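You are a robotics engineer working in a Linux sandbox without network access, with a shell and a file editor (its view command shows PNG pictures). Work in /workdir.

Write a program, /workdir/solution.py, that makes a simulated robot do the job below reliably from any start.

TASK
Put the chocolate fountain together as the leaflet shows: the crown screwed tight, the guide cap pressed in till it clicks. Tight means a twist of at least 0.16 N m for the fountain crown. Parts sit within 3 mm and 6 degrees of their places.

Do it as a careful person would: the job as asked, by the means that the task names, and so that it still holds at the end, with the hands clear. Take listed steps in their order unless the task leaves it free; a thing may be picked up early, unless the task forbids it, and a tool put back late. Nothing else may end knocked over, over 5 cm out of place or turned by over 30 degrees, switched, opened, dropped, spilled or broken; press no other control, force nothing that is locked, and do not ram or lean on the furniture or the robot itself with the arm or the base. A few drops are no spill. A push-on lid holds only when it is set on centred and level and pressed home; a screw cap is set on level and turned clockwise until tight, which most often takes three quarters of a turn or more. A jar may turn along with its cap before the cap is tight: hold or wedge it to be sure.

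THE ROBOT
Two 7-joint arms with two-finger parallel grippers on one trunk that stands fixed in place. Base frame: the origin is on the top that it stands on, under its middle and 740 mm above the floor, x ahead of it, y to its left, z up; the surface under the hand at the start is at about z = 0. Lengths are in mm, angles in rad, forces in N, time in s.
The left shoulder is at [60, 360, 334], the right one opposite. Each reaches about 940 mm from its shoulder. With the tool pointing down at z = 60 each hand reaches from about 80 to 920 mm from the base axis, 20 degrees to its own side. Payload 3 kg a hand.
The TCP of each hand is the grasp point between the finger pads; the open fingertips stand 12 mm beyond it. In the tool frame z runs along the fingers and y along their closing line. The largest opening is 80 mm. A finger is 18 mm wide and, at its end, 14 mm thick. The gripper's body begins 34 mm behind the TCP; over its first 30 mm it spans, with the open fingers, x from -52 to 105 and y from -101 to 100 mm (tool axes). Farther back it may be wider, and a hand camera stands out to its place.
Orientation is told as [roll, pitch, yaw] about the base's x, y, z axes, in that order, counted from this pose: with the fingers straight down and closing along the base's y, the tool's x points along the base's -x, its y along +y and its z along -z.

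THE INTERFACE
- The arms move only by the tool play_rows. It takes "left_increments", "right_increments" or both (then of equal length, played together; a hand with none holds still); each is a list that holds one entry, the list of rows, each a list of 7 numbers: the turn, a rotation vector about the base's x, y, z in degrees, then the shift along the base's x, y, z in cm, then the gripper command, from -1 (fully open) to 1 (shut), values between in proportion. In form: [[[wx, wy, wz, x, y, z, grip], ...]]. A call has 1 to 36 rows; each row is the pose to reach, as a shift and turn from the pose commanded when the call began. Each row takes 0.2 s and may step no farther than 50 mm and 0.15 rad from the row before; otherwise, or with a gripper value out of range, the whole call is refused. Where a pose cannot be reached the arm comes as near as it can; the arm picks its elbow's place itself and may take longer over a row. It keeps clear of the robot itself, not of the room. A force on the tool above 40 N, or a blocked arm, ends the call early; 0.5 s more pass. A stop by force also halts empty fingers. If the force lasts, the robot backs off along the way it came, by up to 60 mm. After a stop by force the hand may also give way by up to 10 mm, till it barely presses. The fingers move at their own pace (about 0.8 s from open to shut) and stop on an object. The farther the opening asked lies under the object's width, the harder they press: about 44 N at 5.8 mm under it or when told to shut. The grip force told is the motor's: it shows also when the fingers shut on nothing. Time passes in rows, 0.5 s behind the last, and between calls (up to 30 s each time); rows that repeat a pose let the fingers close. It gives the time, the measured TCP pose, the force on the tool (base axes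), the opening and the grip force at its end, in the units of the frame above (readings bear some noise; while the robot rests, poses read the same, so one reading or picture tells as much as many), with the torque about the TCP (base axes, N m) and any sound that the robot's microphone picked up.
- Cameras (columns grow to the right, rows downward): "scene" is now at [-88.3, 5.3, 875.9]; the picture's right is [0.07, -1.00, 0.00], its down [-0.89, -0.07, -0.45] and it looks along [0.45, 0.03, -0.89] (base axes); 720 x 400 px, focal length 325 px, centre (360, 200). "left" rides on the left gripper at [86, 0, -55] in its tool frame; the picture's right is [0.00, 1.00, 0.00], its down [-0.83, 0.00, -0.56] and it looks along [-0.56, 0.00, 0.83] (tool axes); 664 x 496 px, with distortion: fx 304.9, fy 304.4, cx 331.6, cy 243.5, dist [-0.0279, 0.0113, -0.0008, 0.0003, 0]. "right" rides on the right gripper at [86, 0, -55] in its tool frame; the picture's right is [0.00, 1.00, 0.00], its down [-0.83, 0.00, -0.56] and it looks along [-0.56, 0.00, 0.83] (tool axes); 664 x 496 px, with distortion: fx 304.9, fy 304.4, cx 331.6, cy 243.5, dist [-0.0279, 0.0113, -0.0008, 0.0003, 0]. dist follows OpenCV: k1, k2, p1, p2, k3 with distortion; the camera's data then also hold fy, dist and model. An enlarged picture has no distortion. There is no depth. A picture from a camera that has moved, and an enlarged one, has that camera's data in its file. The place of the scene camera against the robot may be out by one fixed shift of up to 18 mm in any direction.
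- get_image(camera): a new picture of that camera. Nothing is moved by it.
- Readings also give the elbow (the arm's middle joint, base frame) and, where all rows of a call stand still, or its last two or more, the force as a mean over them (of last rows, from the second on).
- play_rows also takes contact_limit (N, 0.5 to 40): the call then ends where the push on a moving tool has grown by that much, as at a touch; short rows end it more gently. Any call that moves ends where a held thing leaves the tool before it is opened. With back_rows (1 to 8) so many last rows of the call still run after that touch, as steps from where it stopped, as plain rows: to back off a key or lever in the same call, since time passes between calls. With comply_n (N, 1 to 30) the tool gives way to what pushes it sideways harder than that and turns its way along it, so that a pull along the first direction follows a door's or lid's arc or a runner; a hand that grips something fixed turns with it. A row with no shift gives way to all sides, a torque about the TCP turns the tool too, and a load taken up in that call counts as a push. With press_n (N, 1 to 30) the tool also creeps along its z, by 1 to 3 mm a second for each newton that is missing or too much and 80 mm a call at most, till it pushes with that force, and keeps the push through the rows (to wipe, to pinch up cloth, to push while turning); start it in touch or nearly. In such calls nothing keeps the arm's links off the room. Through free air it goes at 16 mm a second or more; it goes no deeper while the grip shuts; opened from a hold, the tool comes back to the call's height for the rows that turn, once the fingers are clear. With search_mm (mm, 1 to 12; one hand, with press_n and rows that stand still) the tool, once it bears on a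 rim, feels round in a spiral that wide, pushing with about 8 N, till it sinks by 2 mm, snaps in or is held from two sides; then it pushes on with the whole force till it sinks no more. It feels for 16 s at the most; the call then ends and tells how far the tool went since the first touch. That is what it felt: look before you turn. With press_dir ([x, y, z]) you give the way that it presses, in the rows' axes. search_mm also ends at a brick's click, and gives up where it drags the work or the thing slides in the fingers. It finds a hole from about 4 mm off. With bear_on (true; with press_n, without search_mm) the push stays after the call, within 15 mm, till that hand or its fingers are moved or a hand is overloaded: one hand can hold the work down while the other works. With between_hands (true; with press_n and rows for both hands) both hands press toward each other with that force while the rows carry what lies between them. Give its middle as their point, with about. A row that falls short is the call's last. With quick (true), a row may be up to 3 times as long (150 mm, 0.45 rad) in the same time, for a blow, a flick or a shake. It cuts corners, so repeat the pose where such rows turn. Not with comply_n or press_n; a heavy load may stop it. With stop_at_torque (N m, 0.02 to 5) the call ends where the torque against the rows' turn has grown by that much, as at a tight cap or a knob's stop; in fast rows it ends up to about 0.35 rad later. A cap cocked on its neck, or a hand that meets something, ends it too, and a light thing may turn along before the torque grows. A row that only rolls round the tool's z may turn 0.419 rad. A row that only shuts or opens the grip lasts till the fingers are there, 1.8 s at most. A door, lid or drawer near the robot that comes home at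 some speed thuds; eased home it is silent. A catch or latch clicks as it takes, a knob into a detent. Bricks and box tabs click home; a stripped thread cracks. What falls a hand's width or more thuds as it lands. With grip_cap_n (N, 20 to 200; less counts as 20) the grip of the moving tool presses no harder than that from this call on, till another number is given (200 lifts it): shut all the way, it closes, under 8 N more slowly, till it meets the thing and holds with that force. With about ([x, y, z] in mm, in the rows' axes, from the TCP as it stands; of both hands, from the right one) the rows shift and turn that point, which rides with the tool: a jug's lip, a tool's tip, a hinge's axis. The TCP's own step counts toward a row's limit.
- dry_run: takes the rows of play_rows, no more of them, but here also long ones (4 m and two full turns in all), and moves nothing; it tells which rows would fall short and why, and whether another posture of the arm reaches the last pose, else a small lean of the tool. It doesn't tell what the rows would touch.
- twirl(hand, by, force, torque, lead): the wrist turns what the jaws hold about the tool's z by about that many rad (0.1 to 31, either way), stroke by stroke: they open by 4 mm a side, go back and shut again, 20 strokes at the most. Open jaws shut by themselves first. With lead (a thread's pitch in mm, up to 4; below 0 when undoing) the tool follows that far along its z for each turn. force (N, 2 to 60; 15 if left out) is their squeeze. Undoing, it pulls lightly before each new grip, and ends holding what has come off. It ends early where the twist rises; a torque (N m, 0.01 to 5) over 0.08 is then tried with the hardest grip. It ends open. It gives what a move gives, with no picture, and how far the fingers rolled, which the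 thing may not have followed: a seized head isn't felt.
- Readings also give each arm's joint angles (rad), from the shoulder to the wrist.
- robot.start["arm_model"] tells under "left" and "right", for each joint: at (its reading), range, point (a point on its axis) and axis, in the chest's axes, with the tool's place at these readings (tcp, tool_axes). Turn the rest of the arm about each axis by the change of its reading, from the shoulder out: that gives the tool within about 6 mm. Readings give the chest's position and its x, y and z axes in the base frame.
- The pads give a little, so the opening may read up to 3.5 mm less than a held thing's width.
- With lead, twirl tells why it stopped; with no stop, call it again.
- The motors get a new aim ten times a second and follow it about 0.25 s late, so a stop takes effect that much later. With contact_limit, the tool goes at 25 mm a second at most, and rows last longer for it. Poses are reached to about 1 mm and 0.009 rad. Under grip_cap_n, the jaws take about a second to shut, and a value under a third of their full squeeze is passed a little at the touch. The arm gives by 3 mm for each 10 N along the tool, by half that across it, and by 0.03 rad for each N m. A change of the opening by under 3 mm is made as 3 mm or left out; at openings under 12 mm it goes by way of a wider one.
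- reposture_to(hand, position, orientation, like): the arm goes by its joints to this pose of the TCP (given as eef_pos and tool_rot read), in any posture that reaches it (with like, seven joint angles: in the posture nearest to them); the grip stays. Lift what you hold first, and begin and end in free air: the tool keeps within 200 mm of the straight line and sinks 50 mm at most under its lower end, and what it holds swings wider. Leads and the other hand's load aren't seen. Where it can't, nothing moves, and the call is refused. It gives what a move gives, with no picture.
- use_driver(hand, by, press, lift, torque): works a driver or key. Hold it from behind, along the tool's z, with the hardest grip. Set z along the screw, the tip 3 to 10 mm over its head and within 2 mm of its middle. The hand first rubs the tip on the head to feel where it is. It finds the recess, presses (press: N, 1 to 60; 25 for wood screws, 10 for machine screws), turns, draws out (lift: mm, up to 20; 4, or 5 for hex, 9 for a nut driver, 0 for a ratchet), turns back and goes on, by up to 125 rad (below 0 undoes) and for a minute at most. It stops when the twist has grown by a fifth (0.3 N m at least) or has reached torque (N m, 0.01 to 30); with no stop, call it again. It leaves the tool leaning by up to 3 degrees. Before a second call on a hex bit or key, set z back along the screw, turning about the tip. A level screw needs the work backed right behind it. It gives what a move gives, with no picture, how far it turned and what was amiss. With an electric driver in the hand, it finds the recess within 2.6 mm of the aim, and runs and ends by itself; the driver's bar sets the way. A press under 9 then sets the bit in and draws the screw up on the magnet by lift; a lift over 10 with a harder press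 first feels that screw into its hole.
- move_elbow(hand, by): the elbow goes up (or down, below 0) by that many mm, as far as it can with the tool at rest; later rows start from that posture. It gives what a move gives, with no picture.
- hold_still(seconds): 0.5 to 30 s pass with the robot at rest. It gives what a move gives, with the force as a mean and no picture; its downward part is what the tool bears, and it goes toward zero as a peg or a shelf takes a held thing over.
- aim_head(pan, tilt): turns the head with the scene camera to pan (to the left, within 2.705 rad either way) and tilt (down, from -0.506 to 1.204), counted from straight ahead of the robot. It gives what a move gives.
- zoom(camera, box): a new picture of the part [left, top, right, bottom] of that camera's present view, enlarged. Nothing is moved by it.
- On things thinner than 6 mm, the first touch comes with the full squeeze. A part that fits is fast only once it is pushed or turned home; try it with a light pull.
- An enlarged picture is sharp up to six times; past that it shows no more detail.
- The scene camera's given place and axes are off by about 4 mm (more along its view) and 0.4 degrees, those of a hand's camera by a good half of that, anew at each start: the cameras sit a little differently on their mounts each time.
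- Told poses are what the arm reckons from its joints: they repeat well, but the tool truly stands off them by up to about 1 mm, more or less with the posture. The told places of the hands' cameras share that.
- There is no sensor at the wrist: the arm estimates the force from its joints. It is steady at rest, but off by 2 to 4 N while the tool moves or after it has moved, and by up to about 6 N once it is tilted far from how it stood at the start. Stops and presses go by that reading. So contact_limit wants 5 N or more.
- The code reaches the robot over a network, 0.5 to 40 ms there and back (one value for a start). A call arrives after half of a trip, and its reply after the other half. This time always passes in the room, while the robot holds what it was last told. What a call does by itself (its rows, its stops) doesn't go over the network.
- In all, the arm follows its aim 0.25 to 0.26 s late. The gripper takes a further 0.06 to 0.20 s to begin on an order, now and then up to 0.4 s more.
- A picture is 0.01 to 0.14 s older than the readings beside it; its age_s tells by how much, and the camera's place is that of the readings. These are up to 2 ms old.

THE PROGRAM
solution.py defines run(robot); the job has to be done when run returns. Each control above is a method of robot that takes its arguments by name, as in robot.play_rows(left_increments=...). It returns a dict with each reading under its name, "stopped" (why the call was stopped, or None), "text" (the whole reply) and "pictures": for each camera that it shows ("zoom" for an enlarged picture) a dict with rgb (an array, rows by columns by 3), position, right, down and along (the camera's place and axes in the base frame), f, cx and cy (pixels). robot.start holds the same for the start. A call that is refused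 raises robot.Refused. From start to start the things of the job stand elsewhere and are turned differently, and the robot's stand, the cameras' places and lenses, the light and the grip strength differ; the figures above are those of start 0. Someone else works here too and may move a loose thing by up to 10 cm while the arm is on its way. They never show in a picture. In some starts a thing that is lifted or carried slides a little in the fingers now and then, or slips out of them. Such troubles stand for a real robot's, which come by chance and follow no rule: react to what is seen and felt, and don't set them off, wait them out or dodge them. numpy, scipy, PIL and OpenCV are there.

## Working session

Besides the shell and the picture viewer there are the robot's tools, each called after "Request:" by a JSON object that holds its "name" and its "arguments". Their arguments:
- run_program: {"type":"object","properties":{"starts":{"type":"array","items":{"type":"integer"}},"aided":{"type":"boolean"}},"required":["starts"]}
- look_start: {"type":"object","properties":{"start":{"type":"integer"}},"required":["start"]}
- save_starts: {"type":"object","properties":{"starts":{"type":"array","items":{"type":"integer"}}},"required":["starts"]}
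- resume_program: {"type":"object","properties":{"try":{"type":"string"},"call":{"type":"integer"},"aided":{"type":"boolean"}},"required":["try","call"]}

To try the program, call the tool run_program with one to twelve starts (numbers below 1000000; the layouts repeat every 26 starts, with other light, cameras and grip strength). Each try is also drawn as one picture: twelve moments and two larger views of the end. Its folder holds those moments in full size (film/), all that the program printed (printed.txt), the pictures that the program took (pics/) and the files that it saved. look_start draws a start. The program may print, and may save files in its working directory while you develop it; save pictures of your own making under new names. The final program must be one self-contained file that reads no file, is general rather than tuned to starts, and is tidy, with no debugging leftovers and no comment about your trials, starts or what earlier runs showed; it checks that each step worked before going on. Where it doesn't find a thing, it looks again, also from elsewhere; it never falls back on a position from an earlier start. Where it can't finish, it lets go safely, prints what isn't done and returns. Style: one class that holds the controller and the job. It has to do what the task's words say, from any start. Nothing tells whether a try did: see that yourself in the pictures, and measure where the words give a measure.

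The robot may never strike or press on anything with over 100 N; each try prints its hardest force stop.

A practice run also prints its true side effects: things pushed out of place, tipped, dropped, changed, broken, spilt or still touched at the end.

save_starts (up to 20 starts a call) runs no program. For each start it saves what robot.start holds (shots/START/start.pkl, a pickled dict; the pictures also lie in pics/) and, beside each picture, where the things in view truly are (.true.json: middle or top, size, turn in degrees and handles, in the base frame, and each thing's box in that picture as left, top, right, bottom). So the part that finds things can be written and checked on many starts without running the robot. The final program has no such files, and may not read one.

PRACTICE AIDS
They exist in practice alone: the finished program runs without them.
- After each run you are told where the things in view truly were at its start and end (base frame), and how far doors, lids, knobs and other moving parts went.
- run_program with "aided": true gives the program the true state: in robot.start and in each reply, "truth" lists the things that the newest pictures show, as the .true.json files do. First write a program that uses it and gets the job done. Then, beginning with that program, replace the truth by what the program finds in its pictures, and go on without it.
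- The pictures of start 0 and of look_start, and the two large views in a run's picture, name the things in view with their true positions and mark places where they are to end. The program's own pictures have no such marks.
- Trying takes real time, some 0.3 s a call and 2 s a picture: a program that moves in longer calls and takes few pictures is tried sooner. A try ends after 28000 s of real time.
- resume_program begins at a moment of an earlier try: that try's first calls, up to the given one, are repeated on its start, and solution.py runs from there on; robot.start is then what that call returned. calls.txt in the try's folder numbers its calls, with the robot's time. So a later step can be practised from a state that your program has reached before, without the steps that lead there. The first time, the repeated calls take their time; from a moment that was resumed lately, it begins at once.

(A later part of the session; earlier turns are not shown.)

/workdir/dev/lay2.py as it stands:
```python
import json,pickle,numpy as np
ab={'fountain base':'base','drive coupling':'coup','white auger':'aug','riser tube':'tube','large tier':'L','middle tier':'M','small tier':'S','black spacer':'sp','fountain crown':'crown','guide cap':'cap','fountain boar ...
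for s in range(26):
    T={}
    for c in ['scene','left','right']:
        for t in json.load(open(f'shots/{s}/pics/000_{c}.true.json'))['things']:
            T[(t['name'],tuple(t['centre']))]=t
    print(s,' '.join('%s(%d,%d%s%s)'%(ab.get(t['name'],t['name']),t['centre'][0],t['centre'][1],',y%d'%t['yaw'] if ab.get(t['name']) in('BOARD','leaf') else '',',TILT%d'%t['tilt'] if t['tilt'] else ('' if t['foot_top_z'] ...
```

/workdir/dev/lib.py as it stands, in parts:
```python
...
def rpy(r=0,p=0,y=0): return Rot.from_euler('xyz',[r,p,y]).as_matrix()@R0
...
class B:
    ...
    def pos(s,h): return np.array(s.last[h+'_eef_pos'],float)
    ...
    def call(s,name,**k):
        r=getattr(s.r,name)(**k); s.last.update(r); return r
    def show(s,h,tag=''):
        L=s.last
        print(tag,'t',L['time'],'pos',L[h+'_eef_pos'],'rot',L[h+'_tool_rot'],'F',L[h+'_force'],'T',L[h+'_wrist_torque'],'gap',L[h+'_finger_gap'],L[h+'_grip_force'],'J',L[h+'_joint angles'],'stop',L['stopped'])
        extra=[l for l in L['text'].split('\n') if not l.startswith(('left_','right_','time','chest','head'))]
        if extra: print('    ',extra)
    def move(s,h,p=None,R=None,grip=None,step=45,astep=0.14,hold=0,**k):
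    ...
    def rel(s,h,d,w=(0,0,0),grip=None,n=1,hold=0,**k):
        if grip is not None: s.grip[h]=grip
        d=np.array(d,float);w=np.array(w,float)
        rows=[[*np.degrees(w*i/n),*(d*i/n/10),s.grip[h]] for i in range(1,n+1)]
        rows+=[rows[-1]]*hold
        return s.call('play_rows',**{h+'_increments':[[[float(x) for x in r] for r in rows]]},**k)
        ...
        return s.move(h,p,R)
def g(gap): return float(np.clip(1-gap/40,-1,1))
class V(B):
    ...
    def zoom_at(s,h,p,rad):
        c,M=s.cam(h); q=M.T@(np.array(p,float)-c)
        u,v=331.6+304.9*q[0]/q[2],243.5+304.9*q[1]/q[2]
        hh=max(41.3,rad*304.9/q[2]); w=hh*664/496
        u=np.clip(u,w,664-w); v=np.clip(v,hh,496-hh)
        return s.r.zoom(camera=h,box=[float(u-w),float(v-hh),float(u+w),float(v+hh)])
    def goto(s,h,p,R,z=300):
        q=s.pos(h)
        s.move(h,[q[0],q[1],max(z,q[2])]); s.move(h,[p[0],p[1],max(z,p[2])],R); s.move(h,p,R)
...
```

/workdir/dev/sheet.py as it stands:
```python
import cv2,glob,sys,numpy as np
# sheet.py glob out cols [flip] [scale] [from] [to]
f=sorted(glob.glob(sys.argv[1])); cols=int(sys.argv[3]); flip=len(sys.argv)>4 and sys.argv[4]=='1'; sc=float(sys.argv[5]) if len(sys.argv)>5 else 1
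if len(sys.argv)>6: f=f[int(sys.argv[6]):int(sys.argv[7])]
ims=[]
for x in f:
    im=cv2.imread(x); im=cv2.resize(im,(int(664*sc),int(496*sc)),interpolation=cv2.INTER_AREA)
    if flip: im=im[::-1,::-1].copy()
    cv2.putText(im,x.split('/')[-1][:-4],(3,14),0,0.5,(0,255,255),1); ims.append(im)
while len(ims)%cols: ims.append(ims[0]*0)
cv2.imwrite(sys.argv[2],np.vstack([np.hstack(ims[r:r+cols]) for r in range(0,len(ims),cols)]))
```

View /workdir/tmp/a.png

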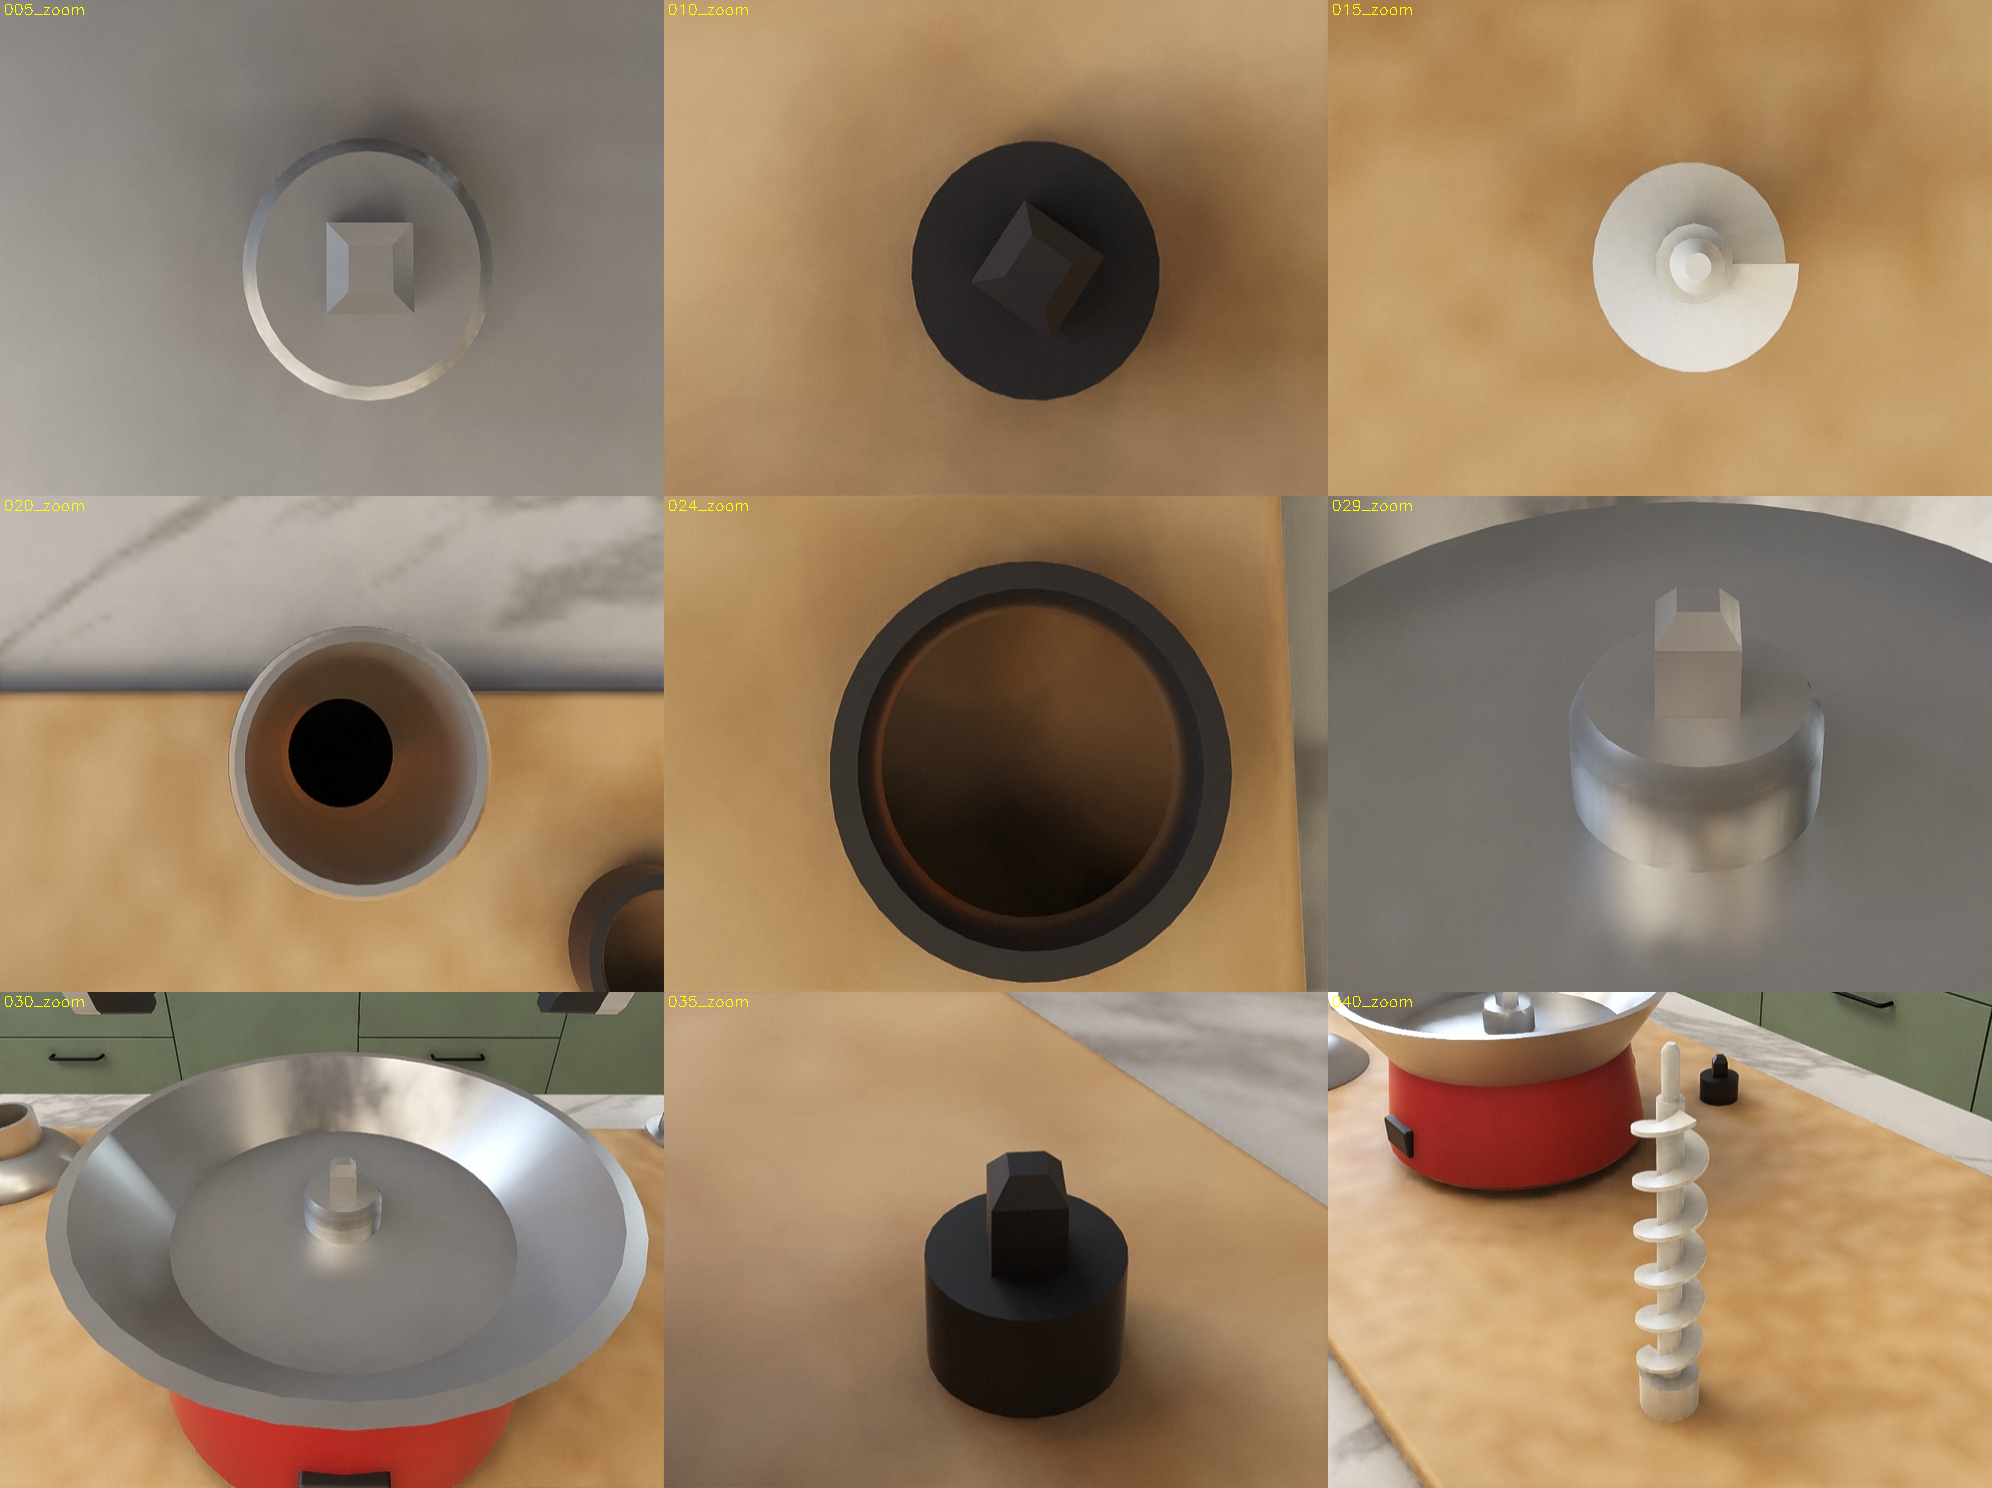

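View /workdir/tmp/b.png

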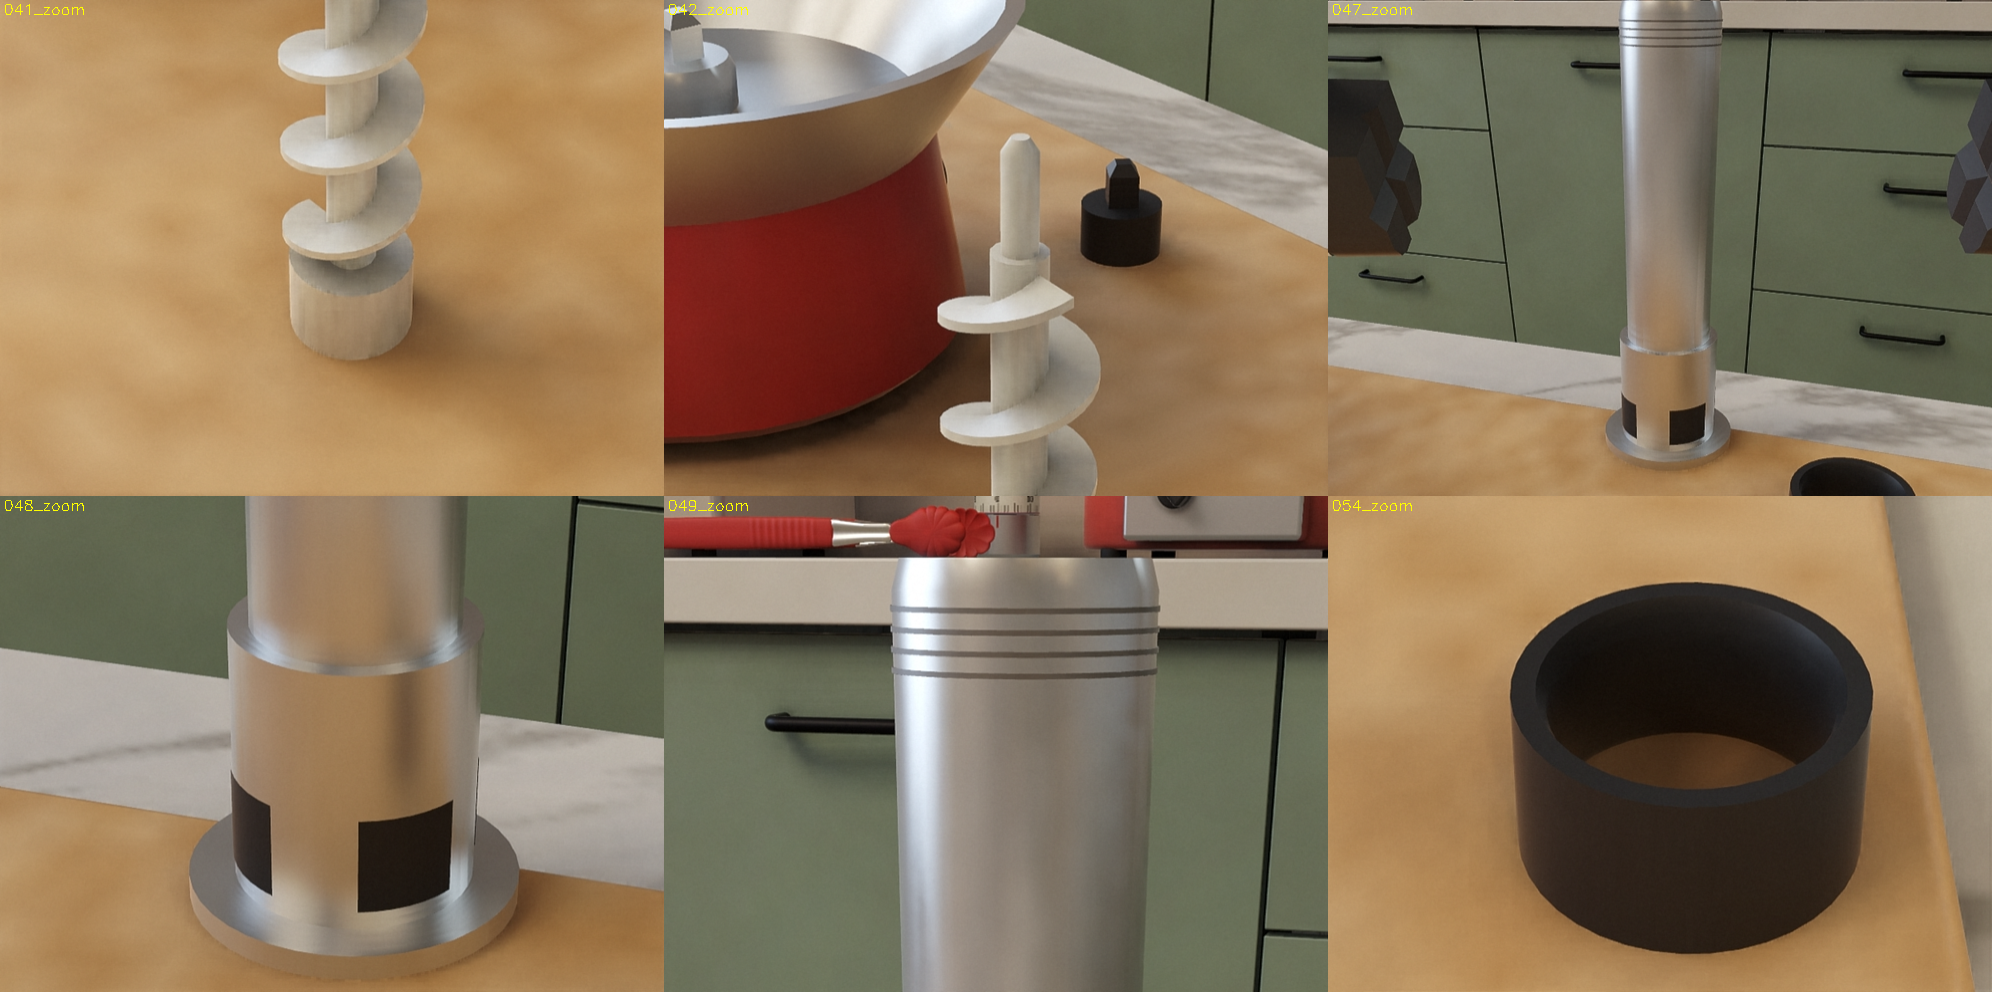

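View /workdir/tmp/c.png

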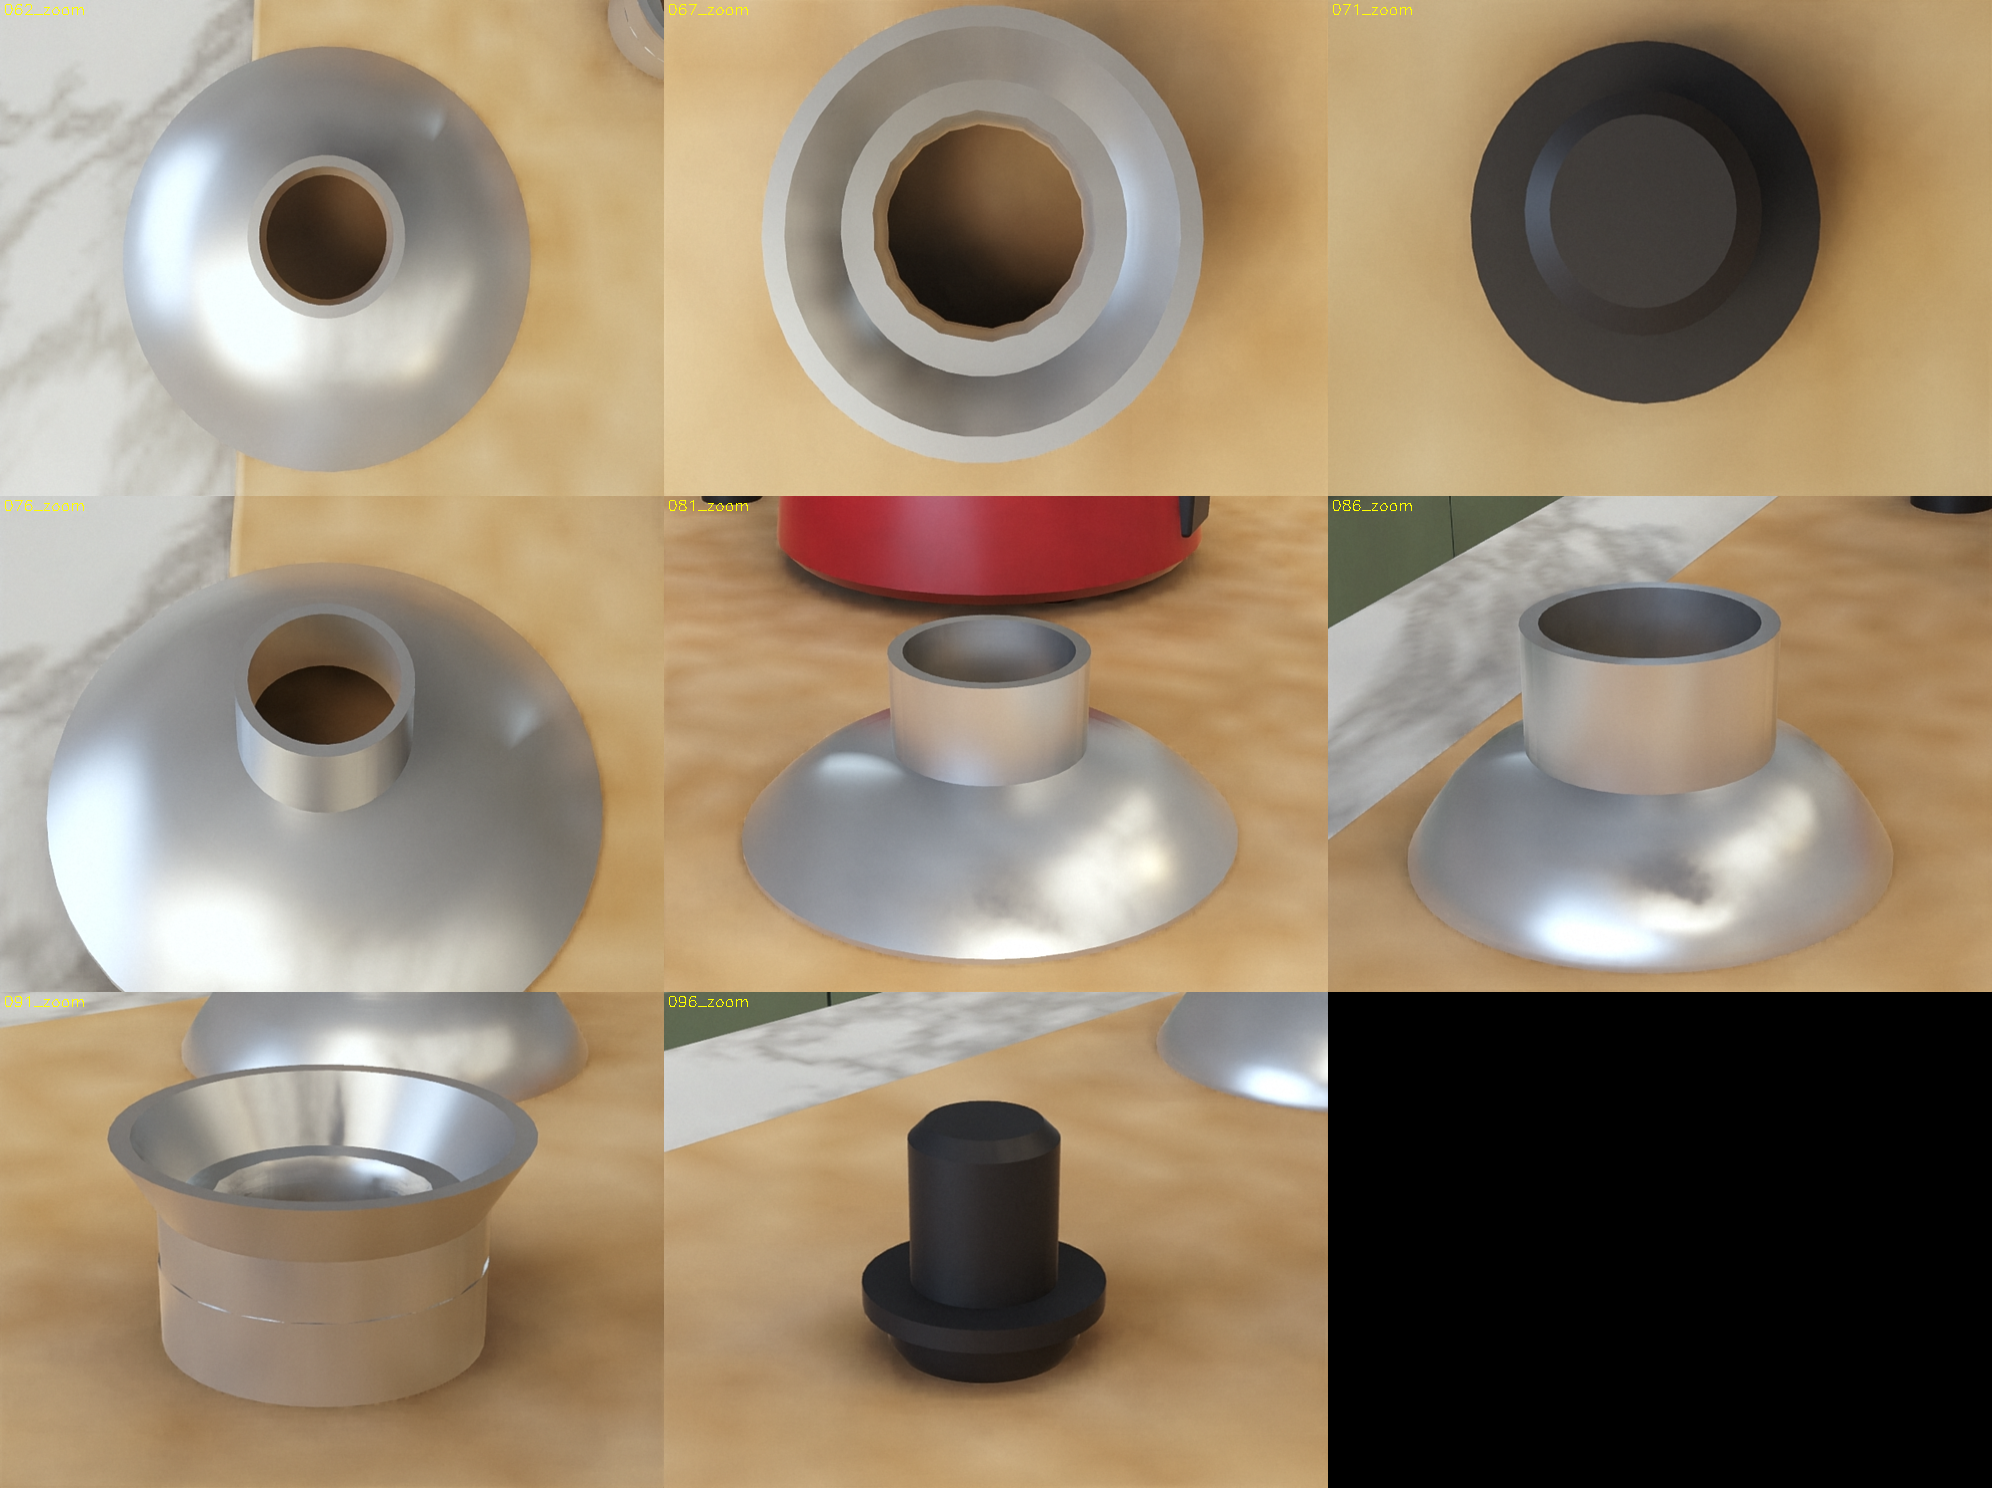

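```bash
cd /workdir
cat > dev/e3.py <<'E'
def run(robot):
    b=V(robot)
    h='right'
    b.move('left',[450,400,400])
    d=np.radians
    b.goto(h,[608,-60,80],rpy(0,0,d(-34))); b.move(h,grip=g(40),hold=3); b.show(h)
    b.move(h,[608,-60,27],rpy(0,0,d(-34)),step=15,hold=2); b.show(h)
    b.move(h,[608,-60,27],rpy(0,0,d(-34)),step=15,hold=2); b.show(h)
    b.zoom_at(h,[608,-60,25],25)
    b.rel(h,[0,0,0],grip=1); b.show(h,'gripped')
    b.zoom_at(h,[608,-60,25],25)
    b.move(h,[608,-60,150]); b.show(h)
    b.move(h,[495,-30,150],rpy()); b.show(h)
    b.move(h,[495,-30,125],rpy(),hold=2); b.show(h)
    r=robot.get_image(camera=h); print([t for t in r['truth'] if 'coup' in t['name']] if isinstance(r['truth'],list) else r['truth'])
    b.zoom_at(h,[495,-30,105],35)
    b.rel(h,[0,0,-45],n=15,contact_limit=8); b.show(h,'down')
    r=b.zoom_at(h,[495,-30,95],35);print([t for t in r['truth'] if 'coup' in t['name']])
    b.call('hold_still',seconds=0.5); b.show(h)
    b.rel(h,[0,0,0],hold=6,press_n=15); b.show(h,'press')
    r=b.zoom_at(h,[495,-30,95],35);print([t for t in r['truth'] if 'coup' in t['name']])
    b.rel(h,[0,0,0],grip=g(40)); b.show(h,'open')
    b.rel(h,[0,0,60],n=3); b.show(h,'up')
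    r=b.zoom_at(h,[495,-30,95],35);print([t for t in r['truth'] if 'coup' in t['name']])
E
cat dev/lib.py dev/e3.py > solution.py
```

```text
(no output)
```

Request:
{"name": "run_program", "arguments": {"starts": [20], "aided": true}}

```text
start 20: the program ran to its end; ended at 23 s after 23 calls; force stops 0; side effects: none; picture: runs/006_start20/film.png
truly, at the start (base frame, mm): fountain base middle [495.0, -30.0, 55.0], turned 90.0 degrees; drive coupling middle [608.0, -60.0, 25.0], turned -34.0 degrees; white auger middle [435.0, -230.0, 77.0], turned 90.0 degrees; riser tube middle [640.0, -257.0, 86.0], turned -138.0 degrees; large tier middle [443.0, 336.0, 30.0], turned -96.0 degrees; black spacer middle [481.0, -391.0, 22.0], turned 150.0 degrees; middle tier middle [430.0, 135.0, 30.0], turned 90.0 degrees; black spacer middle [595.0, -330.0, 22.0], turned -158.0 degrees; small tier middle [606.0, 160.0, 30.0], turned 9.0 degrees; fountain crown middle [509.0, 225.0, 25.0], turned 176.0 degrees; guide cap middle [569.0, 294.0, 27.0], turned -1.0 degrees; fountain board middle [505.0, -30.0, 12.0], turned 90.0 degrees; fountain leaflet middle [188.0, -41.0, 133.0], turned 91.0 degrees
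truly, at the end (base frame, mm): fountain base middle [495.0, -30.0, 55.0], turned 90.0 degrees; drive coupling middle [495.0, -30.0, 97.0], turned 0.0 degrees; white auger middle [435.0, -230.0, 77.0], turned 90.0 degrees; riser tube middle [640.0, -257.0, 86.0], turned -138.0 degrees; large tier middle [443.0, 336.0, 30.0], turned -96.0 degrees; black spacer middle [481.0, -391.0, 22.0], turned 150.0 degrees; middle tier middle [430.0, 135.0, 30.0], turned 90.0 degrees; black spacer middle [595.0, -330.0, 22.0], turned -158.0 degrees; small tier middle [606.0, 160.0, 30.0], turned 9.0 degrees; fountain crown middle [509.0, 225.0, 25.0], turned 176.0 degrees; guide cap middle [569.0, 294.0, 27.0], turned -1.0 degrees; fountain board middle [505.0, -30.0, 12.0], turned 90.0 degrees; fountain leaflet middle [188.0, -41.0, 133.0], turned 91.0 degrees
0.04, -0.03] gap 21.1 29.2 J [0.454, 0.276, 0.192, 2.234, -0.086, 0.635, 0.712] stop None
     ["right joints allow a turn about the tool's z of: [1.396, -4.887]"]
 t 14.4 pos [494.4, -30.0, 125.2] rot [0.0, -0.002, 0.001] F [-0.6, 1.1, 0.8] T [-0.09, -0.05, 0.07] gap 21.1 29.0 J [0.463, 0.326, 0.183, 2.241, -0.108, 0.581, 0.724] stop None
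     ["right joints allow a turn about the tool's z of: [2.094, -4.887]"]
[{'name': 'drive coupling', 'centre': [494.0, -30.0, 123.0], 'size': [22.0, 22.0, 26.0], 'yaw': 0.0, 'tilt': 0, 'foot_top_z': [110.0, 136.0]}]
down t 17.3 pos [495.6, -29.8, 98.9] rot [0.0, -0.002, 0.001] F [-0.7, 2.3, 1.8] T [-0.08, 0.07, -0.05] gap 21.1 29.1 J [0.471, 0.387, 0.169, 2.232, -0.129, 0.529, 0.738] stop stopped in row 12 (right hand): the force on the tool changed by as much as was asked; the commanded pose now lies on the row's line, as far along as the tool got
     ["right joints allow a turn about the tool's z of: [2.094, -4.887]", "stopped in row 12 (right hand): the force on the tool changed by as much as was asked; the commanded pose now lies on the row's line, as far along as the tool got"]
[{'name': 'drive coupling', 'centre': [495.0, -30.0, 97.0], 'size': [22.0, 22.0, 26.0], 'yaw': 0.0, 'tilt': 0, 'foot_top_z': [84.0, 110.0]}]
 t 18.3 pos [495.6, -29.9, 98.9] rot [0.0, -0.002, 0.001] F [-0.6, 2.1, 1.5] T [-0.08, 0.07, -0.05] gap 21.1 28.9 J [0.471, 0.387, 0.169, 2.232, -0.129, 0.529, 0.738] stop None
press t 20.2 pos [495.8, -29.7, 98.9] rot [0.0, -0.003, 0.001] F [-3.0, -1.3, 14.8] T [-0.16, 0.15, 0.02] gap 21.1 28.9 J [0.473, 0.387, 0.168, 2.232, -0.131, 0.527, 0.738] stop None
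     ["right joints allow a turn about the tool's z of: [2.094, -5.061]"]
[{'name': 'drive coupling', 'centre': [495.0, -30.0, 97.0], 'size': [22.0, 22.0, 26.0], 'yaw': 0.0, 'tilt': 0, 'foot_top_z': [84.0, 110.0]}]
open t 21.7 pos [495.8, -29.7, 98.8] rot [0.0, -0.002, 0.001] F [-0.9, 2.0, 1.9] T [-0.12, 0.02, 0.01] gap 40.0 0.0 J [0.471, 0.387, 0.169, 2.232, -0.129, 0.529, 0.738] stop None
     ["right joints allow a turn about the tool's z of: [2.094, -4.887]"]
up t 22.8 pos [494.7, -30.1, 152.7] rot [0.0, -0.002, 0.001] F [0.1, 1.1, -0.6] T [0.03, 0.11, -0.03] gap 40.0 0.0 J [0.456, 0.267, 0.192, 2.238, -0.087, 0.642, 0.709] stop None
     ["right joints allow a turn about the tool's z of: [1.396, -4.887]"]
[{'name': 'drive coupling', 'centre': [495.0, -30.0, 97.0], 'size': [22.0, 22.0, 26.0], 'yaw': 0.0, 'tilt': 0, 'foot_top_z': [84.0, 110.0]}]
```

```bash
cd /workdir; grep -v "joints allow" runs/006_start20/printed.txt | cut -c1-170 | head -6; python3 dev/sheet.py 'runs/006_start20/pics/0[0-9][1-9]*.png' tmp/a.png 3 1 0.8; ls runs/006_start20/pics
```

```text
 t 6.6 pos [607.2, -61.0, 80.0] rot [0.0, 0.002, -0.585] F [0.0, 0.6, 1.1] T [-0.08, 0.03, 0.08] gap 40.0 0.0 J [0.445, 0.592, 0.056, 1.927, -0.051, 0.627, 1.117] stop No
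 t 8.4 pos [608.3, -59.2, 27.0] rot [0.0, -0.004, -0.595] F [-2.1, 0.3, 0.6] T [-0.01, -0.19, 0.11] gap 40.0 0.1 J [0.461, 0.709, 0.04, 1.89, -0.058, 0.541, 1.136] stop N
 t 9.5 pos [608.5, -60.3, 27.3] rot [0.0, -0.004, -0.595] F [-1.7, 0.5, 0.6] T [-0.06, -0.14, 0.13] gap 40.0 0.1 J [0.459, 0.709, 0.04, 1.892, -0.058, 0.541, 1.134] stop 
gripped t 10.6 pos [608.5, -60.1, 27.3] rot [-0.004, 0.002, -0.595] F [-1.2, 0.1, 0.0] T [0.04, -0.14, 0.09] gap 21.1 29.2 J [0.456, 0.709, 0.044, 1.888, -0.054, 0.548, 1
 t 11.8 pos [607.1, -60.9, 150.4] rot [-0.004, 0.002, -0.593] F [0.7, 1.1, 0.1] T [-0.06, 0.13, -0.04] gap 21.1 29.4 J [0.449, 0.457, 0.054, 1.93, -0.035, 0.757, 1.117] s
 t 13.3 pos [495.3, -29.6, 149.4] rot [0.002, 0.0, -0.004] F [0.4, 0.4, 0.2] T [0.09, 0.04, -0.03] gap 21.1 29.2 J [0.454, 0.276, 0.192, 2.234, -0.086, 0.635, 0.712] stop
000_left.json
000_left.png
000_right.json
000_right.png
000_scene.json
000_scene.png
009_zoom.json
009_zoom.png
011_zoom.json
011_zoom.png
016_right.json
016_right.png
017_zoom.json
017_zoom.png
020_zoom.json
020_zoom.png
023_zoom.json
023_zoom.png
027_zoom.json
027_zoom.png
```

View /workdir/tmp/a.png

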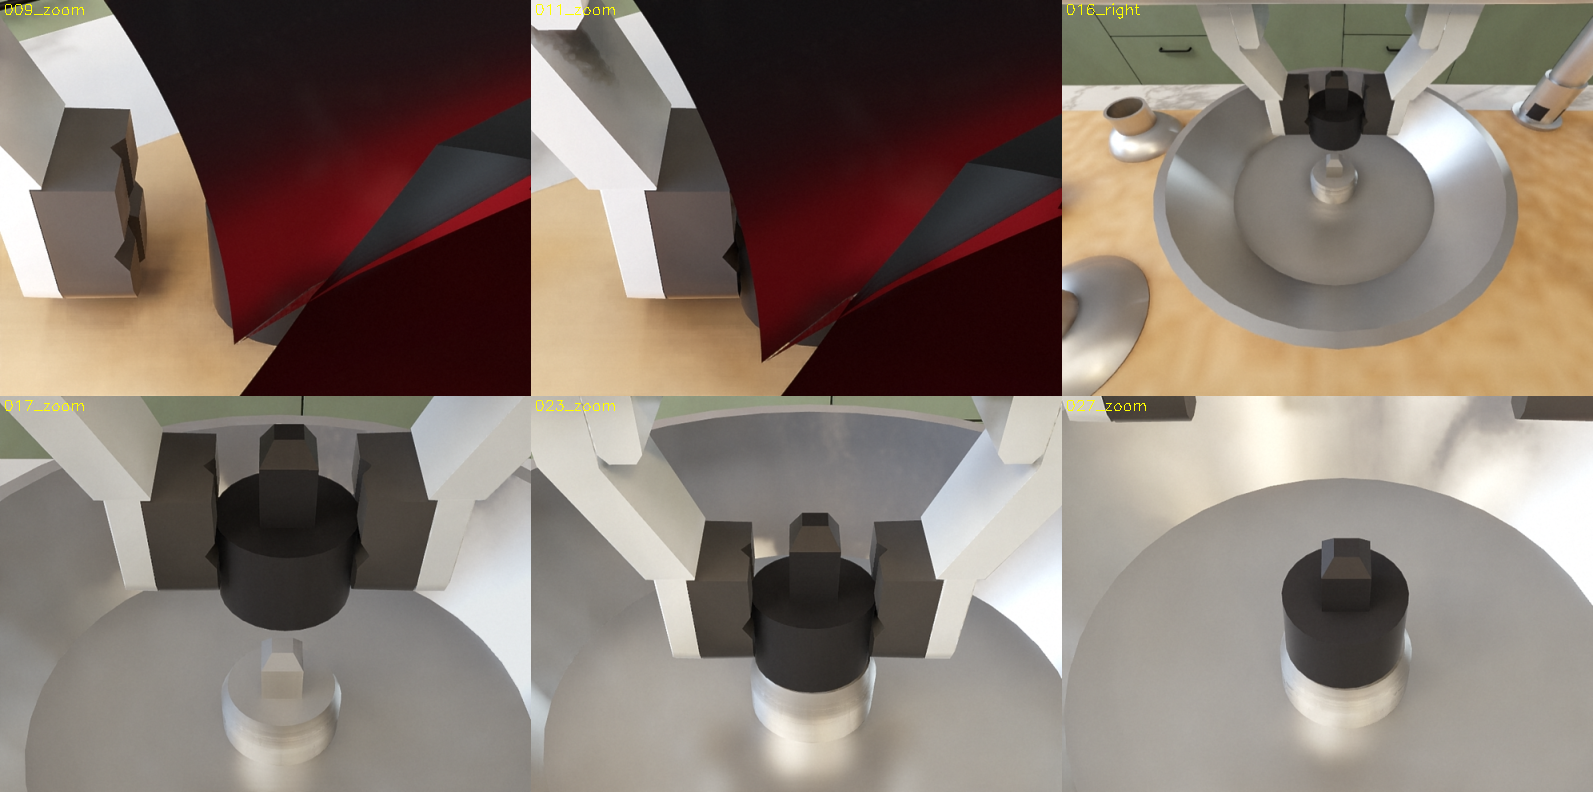

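```bash
cd /workdir; python3 - <<'E'
s=open('dev/lib.py').read()
s=s.replace("""'J',L[h+'_joint angles'],'stop',L['stopped'])""","""'stop',(L['stopped'] or '')[:70])""")
s=s.replace("""if not l.startswith(('left_','right_','time','chest','head'))]""","""if not l.startswith(('left_','right_','time','chest','head','stopped in')) and 'joints allow' not in l]""")
s=s.replace("def g(gap)","def g(gap)")
s+='''    def tr(s,r,name):
        for t in r.get('truth',[]):
            if name in t['name']: print('   TRUTH',t['name'],t['centre'],'yaw',t['yaw'],'tilt',t['tilt'],t['foot_top_z'])
    def exact(s,h,p,R):
        s.move(h,p,R,step=25,hold=1)
        for i in range(2):
            if np.linalg.norm(s.pos(h)-p)>0.35: s.move(h,p,R,hold=1)
'''
open('dev/lib.py','w').write(s)
E
cat > dev/e4.py <<'E'
def run(robot):
    b=V(robot)
    h='right'
    d=np.radians
    b.grip[h]=g(40)
    b.goto(h,[435,-230,170],rpy(),z=200)
    b.exact(h,[435,-230,113],rpy()); b.show(h)
    b.rel(h,[0,0,0],grip=1); b.show(h,'gripped')
    b.tr(b.zoom_at(h,[435,-230,113],30),'aug')
    b.rel(h,[0,0,30],n=6); b.show(h)
    b.move(h,[435,-230,230]); b.show(h)
    b.move(h,[495,-30,230]); b.show(h)
    b.exact(h,[495,-30,216],rpy()); b.show(h)
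    b.tr(b.zoom_at(h,[495,-30,115],25),'aug')
    b.rel(h,[0,0,-25],n=10,contact_limit=8); b.show(h,'down')
    b.tr(b.zoom_at(h,[495,-30,100],25),'aug')
    b.rel(h,[0,0,0],hold=6,press_n=15); b.show(h,'press')
    b.rel(h,[0,0,0],hold=2); b.show(h,'rest')
    b.rel(h,[0,0,0],grip=g(50)); b.show(h,'open')
    b.rel(h,[0,0,60],n=3); b.show(h,'up')
    b.rel(h,[0,0,0],hold=2); b.show(h,'rest')
    b.tr(b.zoom_at(h,[495,-30,160],70),'aug')
    b.goto(h,[640,-257,190],rpy(),z=270)
    b.exact(h,[640,-257,140],rpy()); b.show(h)
    b.rel(h,[0,0,0],grip=1); b.show(h,'gripped')
    b.tr(b.zoom_at(h,[640,-257,140],30),'tube')
    b.move(h,[640,-257,375]); b.show(h)
    b.move(h,[495,-30,375]); b.show(h)
    b.exact(h,[495,-30,362],rpy()); b.show(h)
    b.tr(b.zoom_at(h,[495,-30,230],35),'tube')
    b.rel(h,[0,0,-175],n=35,contact_limit=8); b.show(h,'down')
    b.tr(b.zoom_at(h,[495,-30,100],45),'tube')
    b.rel(h,[0,0,0],hold=8,press_n=15); b.show(h,'press')
    b.tr(b.zoom_at(h,[495,-30,100],45),'tube')
    b.rel(h,[0,0,0],w=[0,0,-0.5],n=10,stop_at_torque=0.3); b.show(h,'turn')
    r=robot.get_image(camera='scene'); b.tr(r,'tube');b.tr(r,'base');b.tr(r,'aug')
E
cat dev/lib.py dev/e4.py > solution.py
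```

```text
(no output)
```

Request:
{"name": "resume_program", "arguments": {"try": "runs/006_start20", "call": 22, "aided": true}}

```text
start 20: the program ran to its end; ended at 75 s after 43 calls; force stops 0; side effects: fountain tube is still touched; picture: runs/007_start20/film.png
truly, at the start (base frame, mm): fountain base middle [495.0, -30.0, 55.0], turned 90.0 degrees; drive coupling middle [608.0, -60.0, 25.0], turned -34.0 degrees; white auger middle [435.0, -230.0, 77.0], turned 90.0 degrees; riser tube middle [640.0, -257.0, 86.0], turned -138.0 degrees; large tier middle [443.0, 336.0, 30.0], turned -96.0 degrees; black spacer middle [481.0, -391.0, 22.0], turned 150.0 degrees; middle tier middle [430.0, 135.0, 30.0], turned 90.0 degrees; black spacer middle [595.0, -330.0, 22.0], turned -158.0 degrees; small tier middle [606.0, 160.0, 30.0], turned 9.0 degrees; fountain crown middle [509.0, 225.0, 25.0], turned 176.0 degrees; guide cap middle [569.0, 294.0, 27.0], turned -1.0 degrees; fountain board middle [505.0, -30.0, 12.0], turned 90.0 degrees; fountain leaflet middle [188.0, -41.0, 133.0], turned 91.0 degrees
truly, at the end (base frame, mm): fountain base middle [495.0, -30.0, 55.0], turned 90.0 degrees; drive coupling middle [495.0, -30.0, 97.0], turned 0.0 degrees; white auger middle [495.0, -29.0, 163.0], turned 90.0 degrees; riser tube middle [496.0, -30.0, 146.0], turned -143.0 degrees; large tier middle [443.0, 336.0, 30.0], turned -96.0 degrees; black spacer middle [481.0, -391.0, 22.0], turned 150.0 degrees; middle tier middle [430.0, 135.0, 30.0], turned 90.0 degrees; black spacer middle [595.0, -330.0, 22.0], turned -158.0 degrees; small tier middle [606.0, 160.0, 30.0], turned 9.0 degrees; fountain crown middle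 [509.0, 225.0, 25.0], turned 176.0 degrees; guide cap middle [569.0, 294.0, 27.0], turned -1.0 degrees; fountain board middle [505.0, -30.0, 12.0], turned 90.0 degrees; fountain leaflet middle [188.0, -41.0, 133.0], turned 91.0 degrees
199.2] rot [0.005, 0.003, -0.007] F [-1.4, 1.2, 2.4] T [0.02, -0.14, 0.11] gap 21.9 29.4 stop stopped in row 9 (right hand): the force on the tool changed by as muc
   TRUTH white auger [495.0, -30.0, 163.0] yaw 89.0 tilt 1 [98.0, 228.0]
press t 43.1 pos [496.1, -29.1, 198.7] rot [0.004, 0.002, -0.007] F [-1.9, -0.5, 15.9] T [-0.06, 0.03, 0.1] gap 21.9 29.0 stop 
rest t 44.2 pos [496.2, -29.3, 198.7] rot [0.005, 0.0, -0.007] F [-1.6, 0.0, 15.8] T [-0.02, 0.02, 0.1] gap 21.9 28.9 stop 
open t 45.9 pos [496.3, -29.3, 198.8] rot [0.005, 0.003, -0.007] F [-1.2, 1.7, 0.9] T [0.04, -0.1, 0.11] gap 50.0 0.0 stop 
up t 47.0 pos [495.3, -30.3, 252.7] rot [0.007, 0.003, -0.007] F [-0.5, 1.1, -0.8] T [-0.15, -0.08, -0.03] gap 50.0 0.0 stop 
rest t 48.1 pos [495.2, -30.2, 252.2] rot [0.005, 0.003, -0.007] F [-0.5, 1.4, -0.8] T [-0.2, -0.06, -0.03] gap 50.0 0.2 stop 
   TRUTH white auger [495.0, -29.0, 163.0] yaw 90.0 tilt 0 [98.0, 228.0]
 t 54.6 pos [639.0, -257.9, 139.9] rot [0.0, 0.0, 0.0] F [-0.1, 1.5, -0.2] T [-0.05, 0.02, 0.14] gap 50.0 0.1 stop 
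gripped t 55.8 pos [638.9, -257.8, 140.0] rot [0.0, 0.0, 0.0] F [0.2, 1.5, -0.2] T [-0.04, 0.03, 0.15] gap 29.4 29.3 stop 
   TRUTH riser tube [640.0, -258.0, 86.0] yaw -137.0 tilt 0 [12.0, 160.0]
 t 57.5 pos [640.6, -257.2, 376.0] rot [-0.002, 0.002, 0.0] F [-0.9, 1.2, -2.7] T [-0.02, -0.06, 0.16] gap 29.4 29.0 stop 
 t 60.0 pos [495.6, -30.5, 374.8] rot [0.0, 0.0, 0.0] F [0.2, 2.5, -1.6] T [-0.16, 0.03, 0.03] gap 29.4 28.7 stop 
 t 63.5 pos [494.7, -29.9, 361.7] rot [-0.002, 0.0, 0.0] F [0.2, 1.6, -1.5] T [-0.05, -0.06, -0.02] gap 29.4 28.9 stop 
   TRUTH riser tube [495.0, -30.0, 308.0] yaw -137.0 tilt 0 [234.0, 382.0]
down t 70.9 pos [495.2, -30.0, 200.1] rot [0.005, -0.002, 0.0] F [-0.3, 1.4, 1.4] T [-0.25, 0.09, -0.09] gap 29.2 28.5 stop stopped in row 34 (right hand): the force on the tool changed by as mu
   TRUTH riser tube [496.0, -30.0, 146.0] yaw -137.0 tilt 0 [72.0, 220.0]
press t 73.3 pos [495.2, -29.7, 200.0] rot [0.004, -0.002, 0.0] F [-3.8, 0.3, 13.5] T [-0.37, 0.19, -0.12] gap 29.2 28.8 stop 
   TRUTH riser tube [496.0, -30.0, 146.0] yaw -137.0 tilt 0 [72.0, 220.0]
turn t 74.7 pos [495.4, -29.7, 199.9] rot [0.002, -0.004, -0.141] F [-1.1, 1.1, 0.0] T [-0.07, 0.13, 0.17] gap 28.9 29.0 stop stopped in row 4 (right hand): the torque grew by the amount asked; th
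   TRUTH riser tube [496.0, -30.0, 146.0] yaw -143.0 tilt 1 [72.0, 221.0]
   TRUTH fountain base [495.0, -30.0, 55.0] yaw 90.0 tilt 0 [12.0, 98.0]
```

```bash
cd /workdir; tail -5 runs/007_start20/calls.txt
cat > dev/e5.py <<'E'
def run(robot):
    b=V(robot)
    h='right'
    d=np.radians
    b.call('hold_still',seconds=0.5); b.show(h)
    b.rel(h,[0,0,0],w=[0,0,-0.3],n=10,stop_at_torque=0.5); b.show(h,'turn')
    r=robot.get_image(camera='scene'); b.tr(r,'tube');b.tr(r,'base');b.tr(r,'aug')
    b.rel(h,[0,0,0],grip=g(50)); b.show(h,'open')
    b.rel(h,[0,0,0],hold=3); b.show(h,'rest')
    b.rel(h,[0,0,80],n=3); b.show(h,'up')
    def ring(h,name,p,z):
        o='left' if h=='right' else 'right'
        b.goto(o,[450,350 if o=='left' else -350,330],rpy(),z=330)
        b.grip[h]=g(65)
        b.goto(h,[*p,z+40],rpy(),z=300)
        b.exact(h,[*p,z],rpy()); b.show(h)
        b.rel(h,[0,0,0],grip=1); b.show(h,'gripped')
        b.goto(h,[495,-30,290],rpy(),z=290)
        b.exact(h,[495.5,-30,272 if 'tier' in name else 257],rpy())
        b.tr(b.zoom_at(h,[495,-30,240],50),name)
        b.move(h,[495.5,-30,190],step=5,contact_limit=8); b.show(h,'down')
        b.tr(b.zoom_at(h,[495,-30,190],50),name)
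        b.rel(h,[0,0,0],grip=g(60),hold=3); b.show(h,'open')
        b.rel(h,[0,0,80],n=3); b.show(h,'up')
        b.tr(b.zoom_at(h,[495,-30,190],50),name)
    ring('left','large tier',[443,336],50)
    ring('right','spacer',[481,-391],34)
    ring('left','middle tier',[430,135],48)
    ring('right','spacer',[595,-330],32)
    ring('left','small tier',[606,160],45)
E
cat dev/lib.py dev/e5.py > solution.py
```

```text
61 71.0 s zoom
62 73.3 s play_rows
63 73.3 s zoom
64 74.7 s play_rows
65 74.7 s get_image
```

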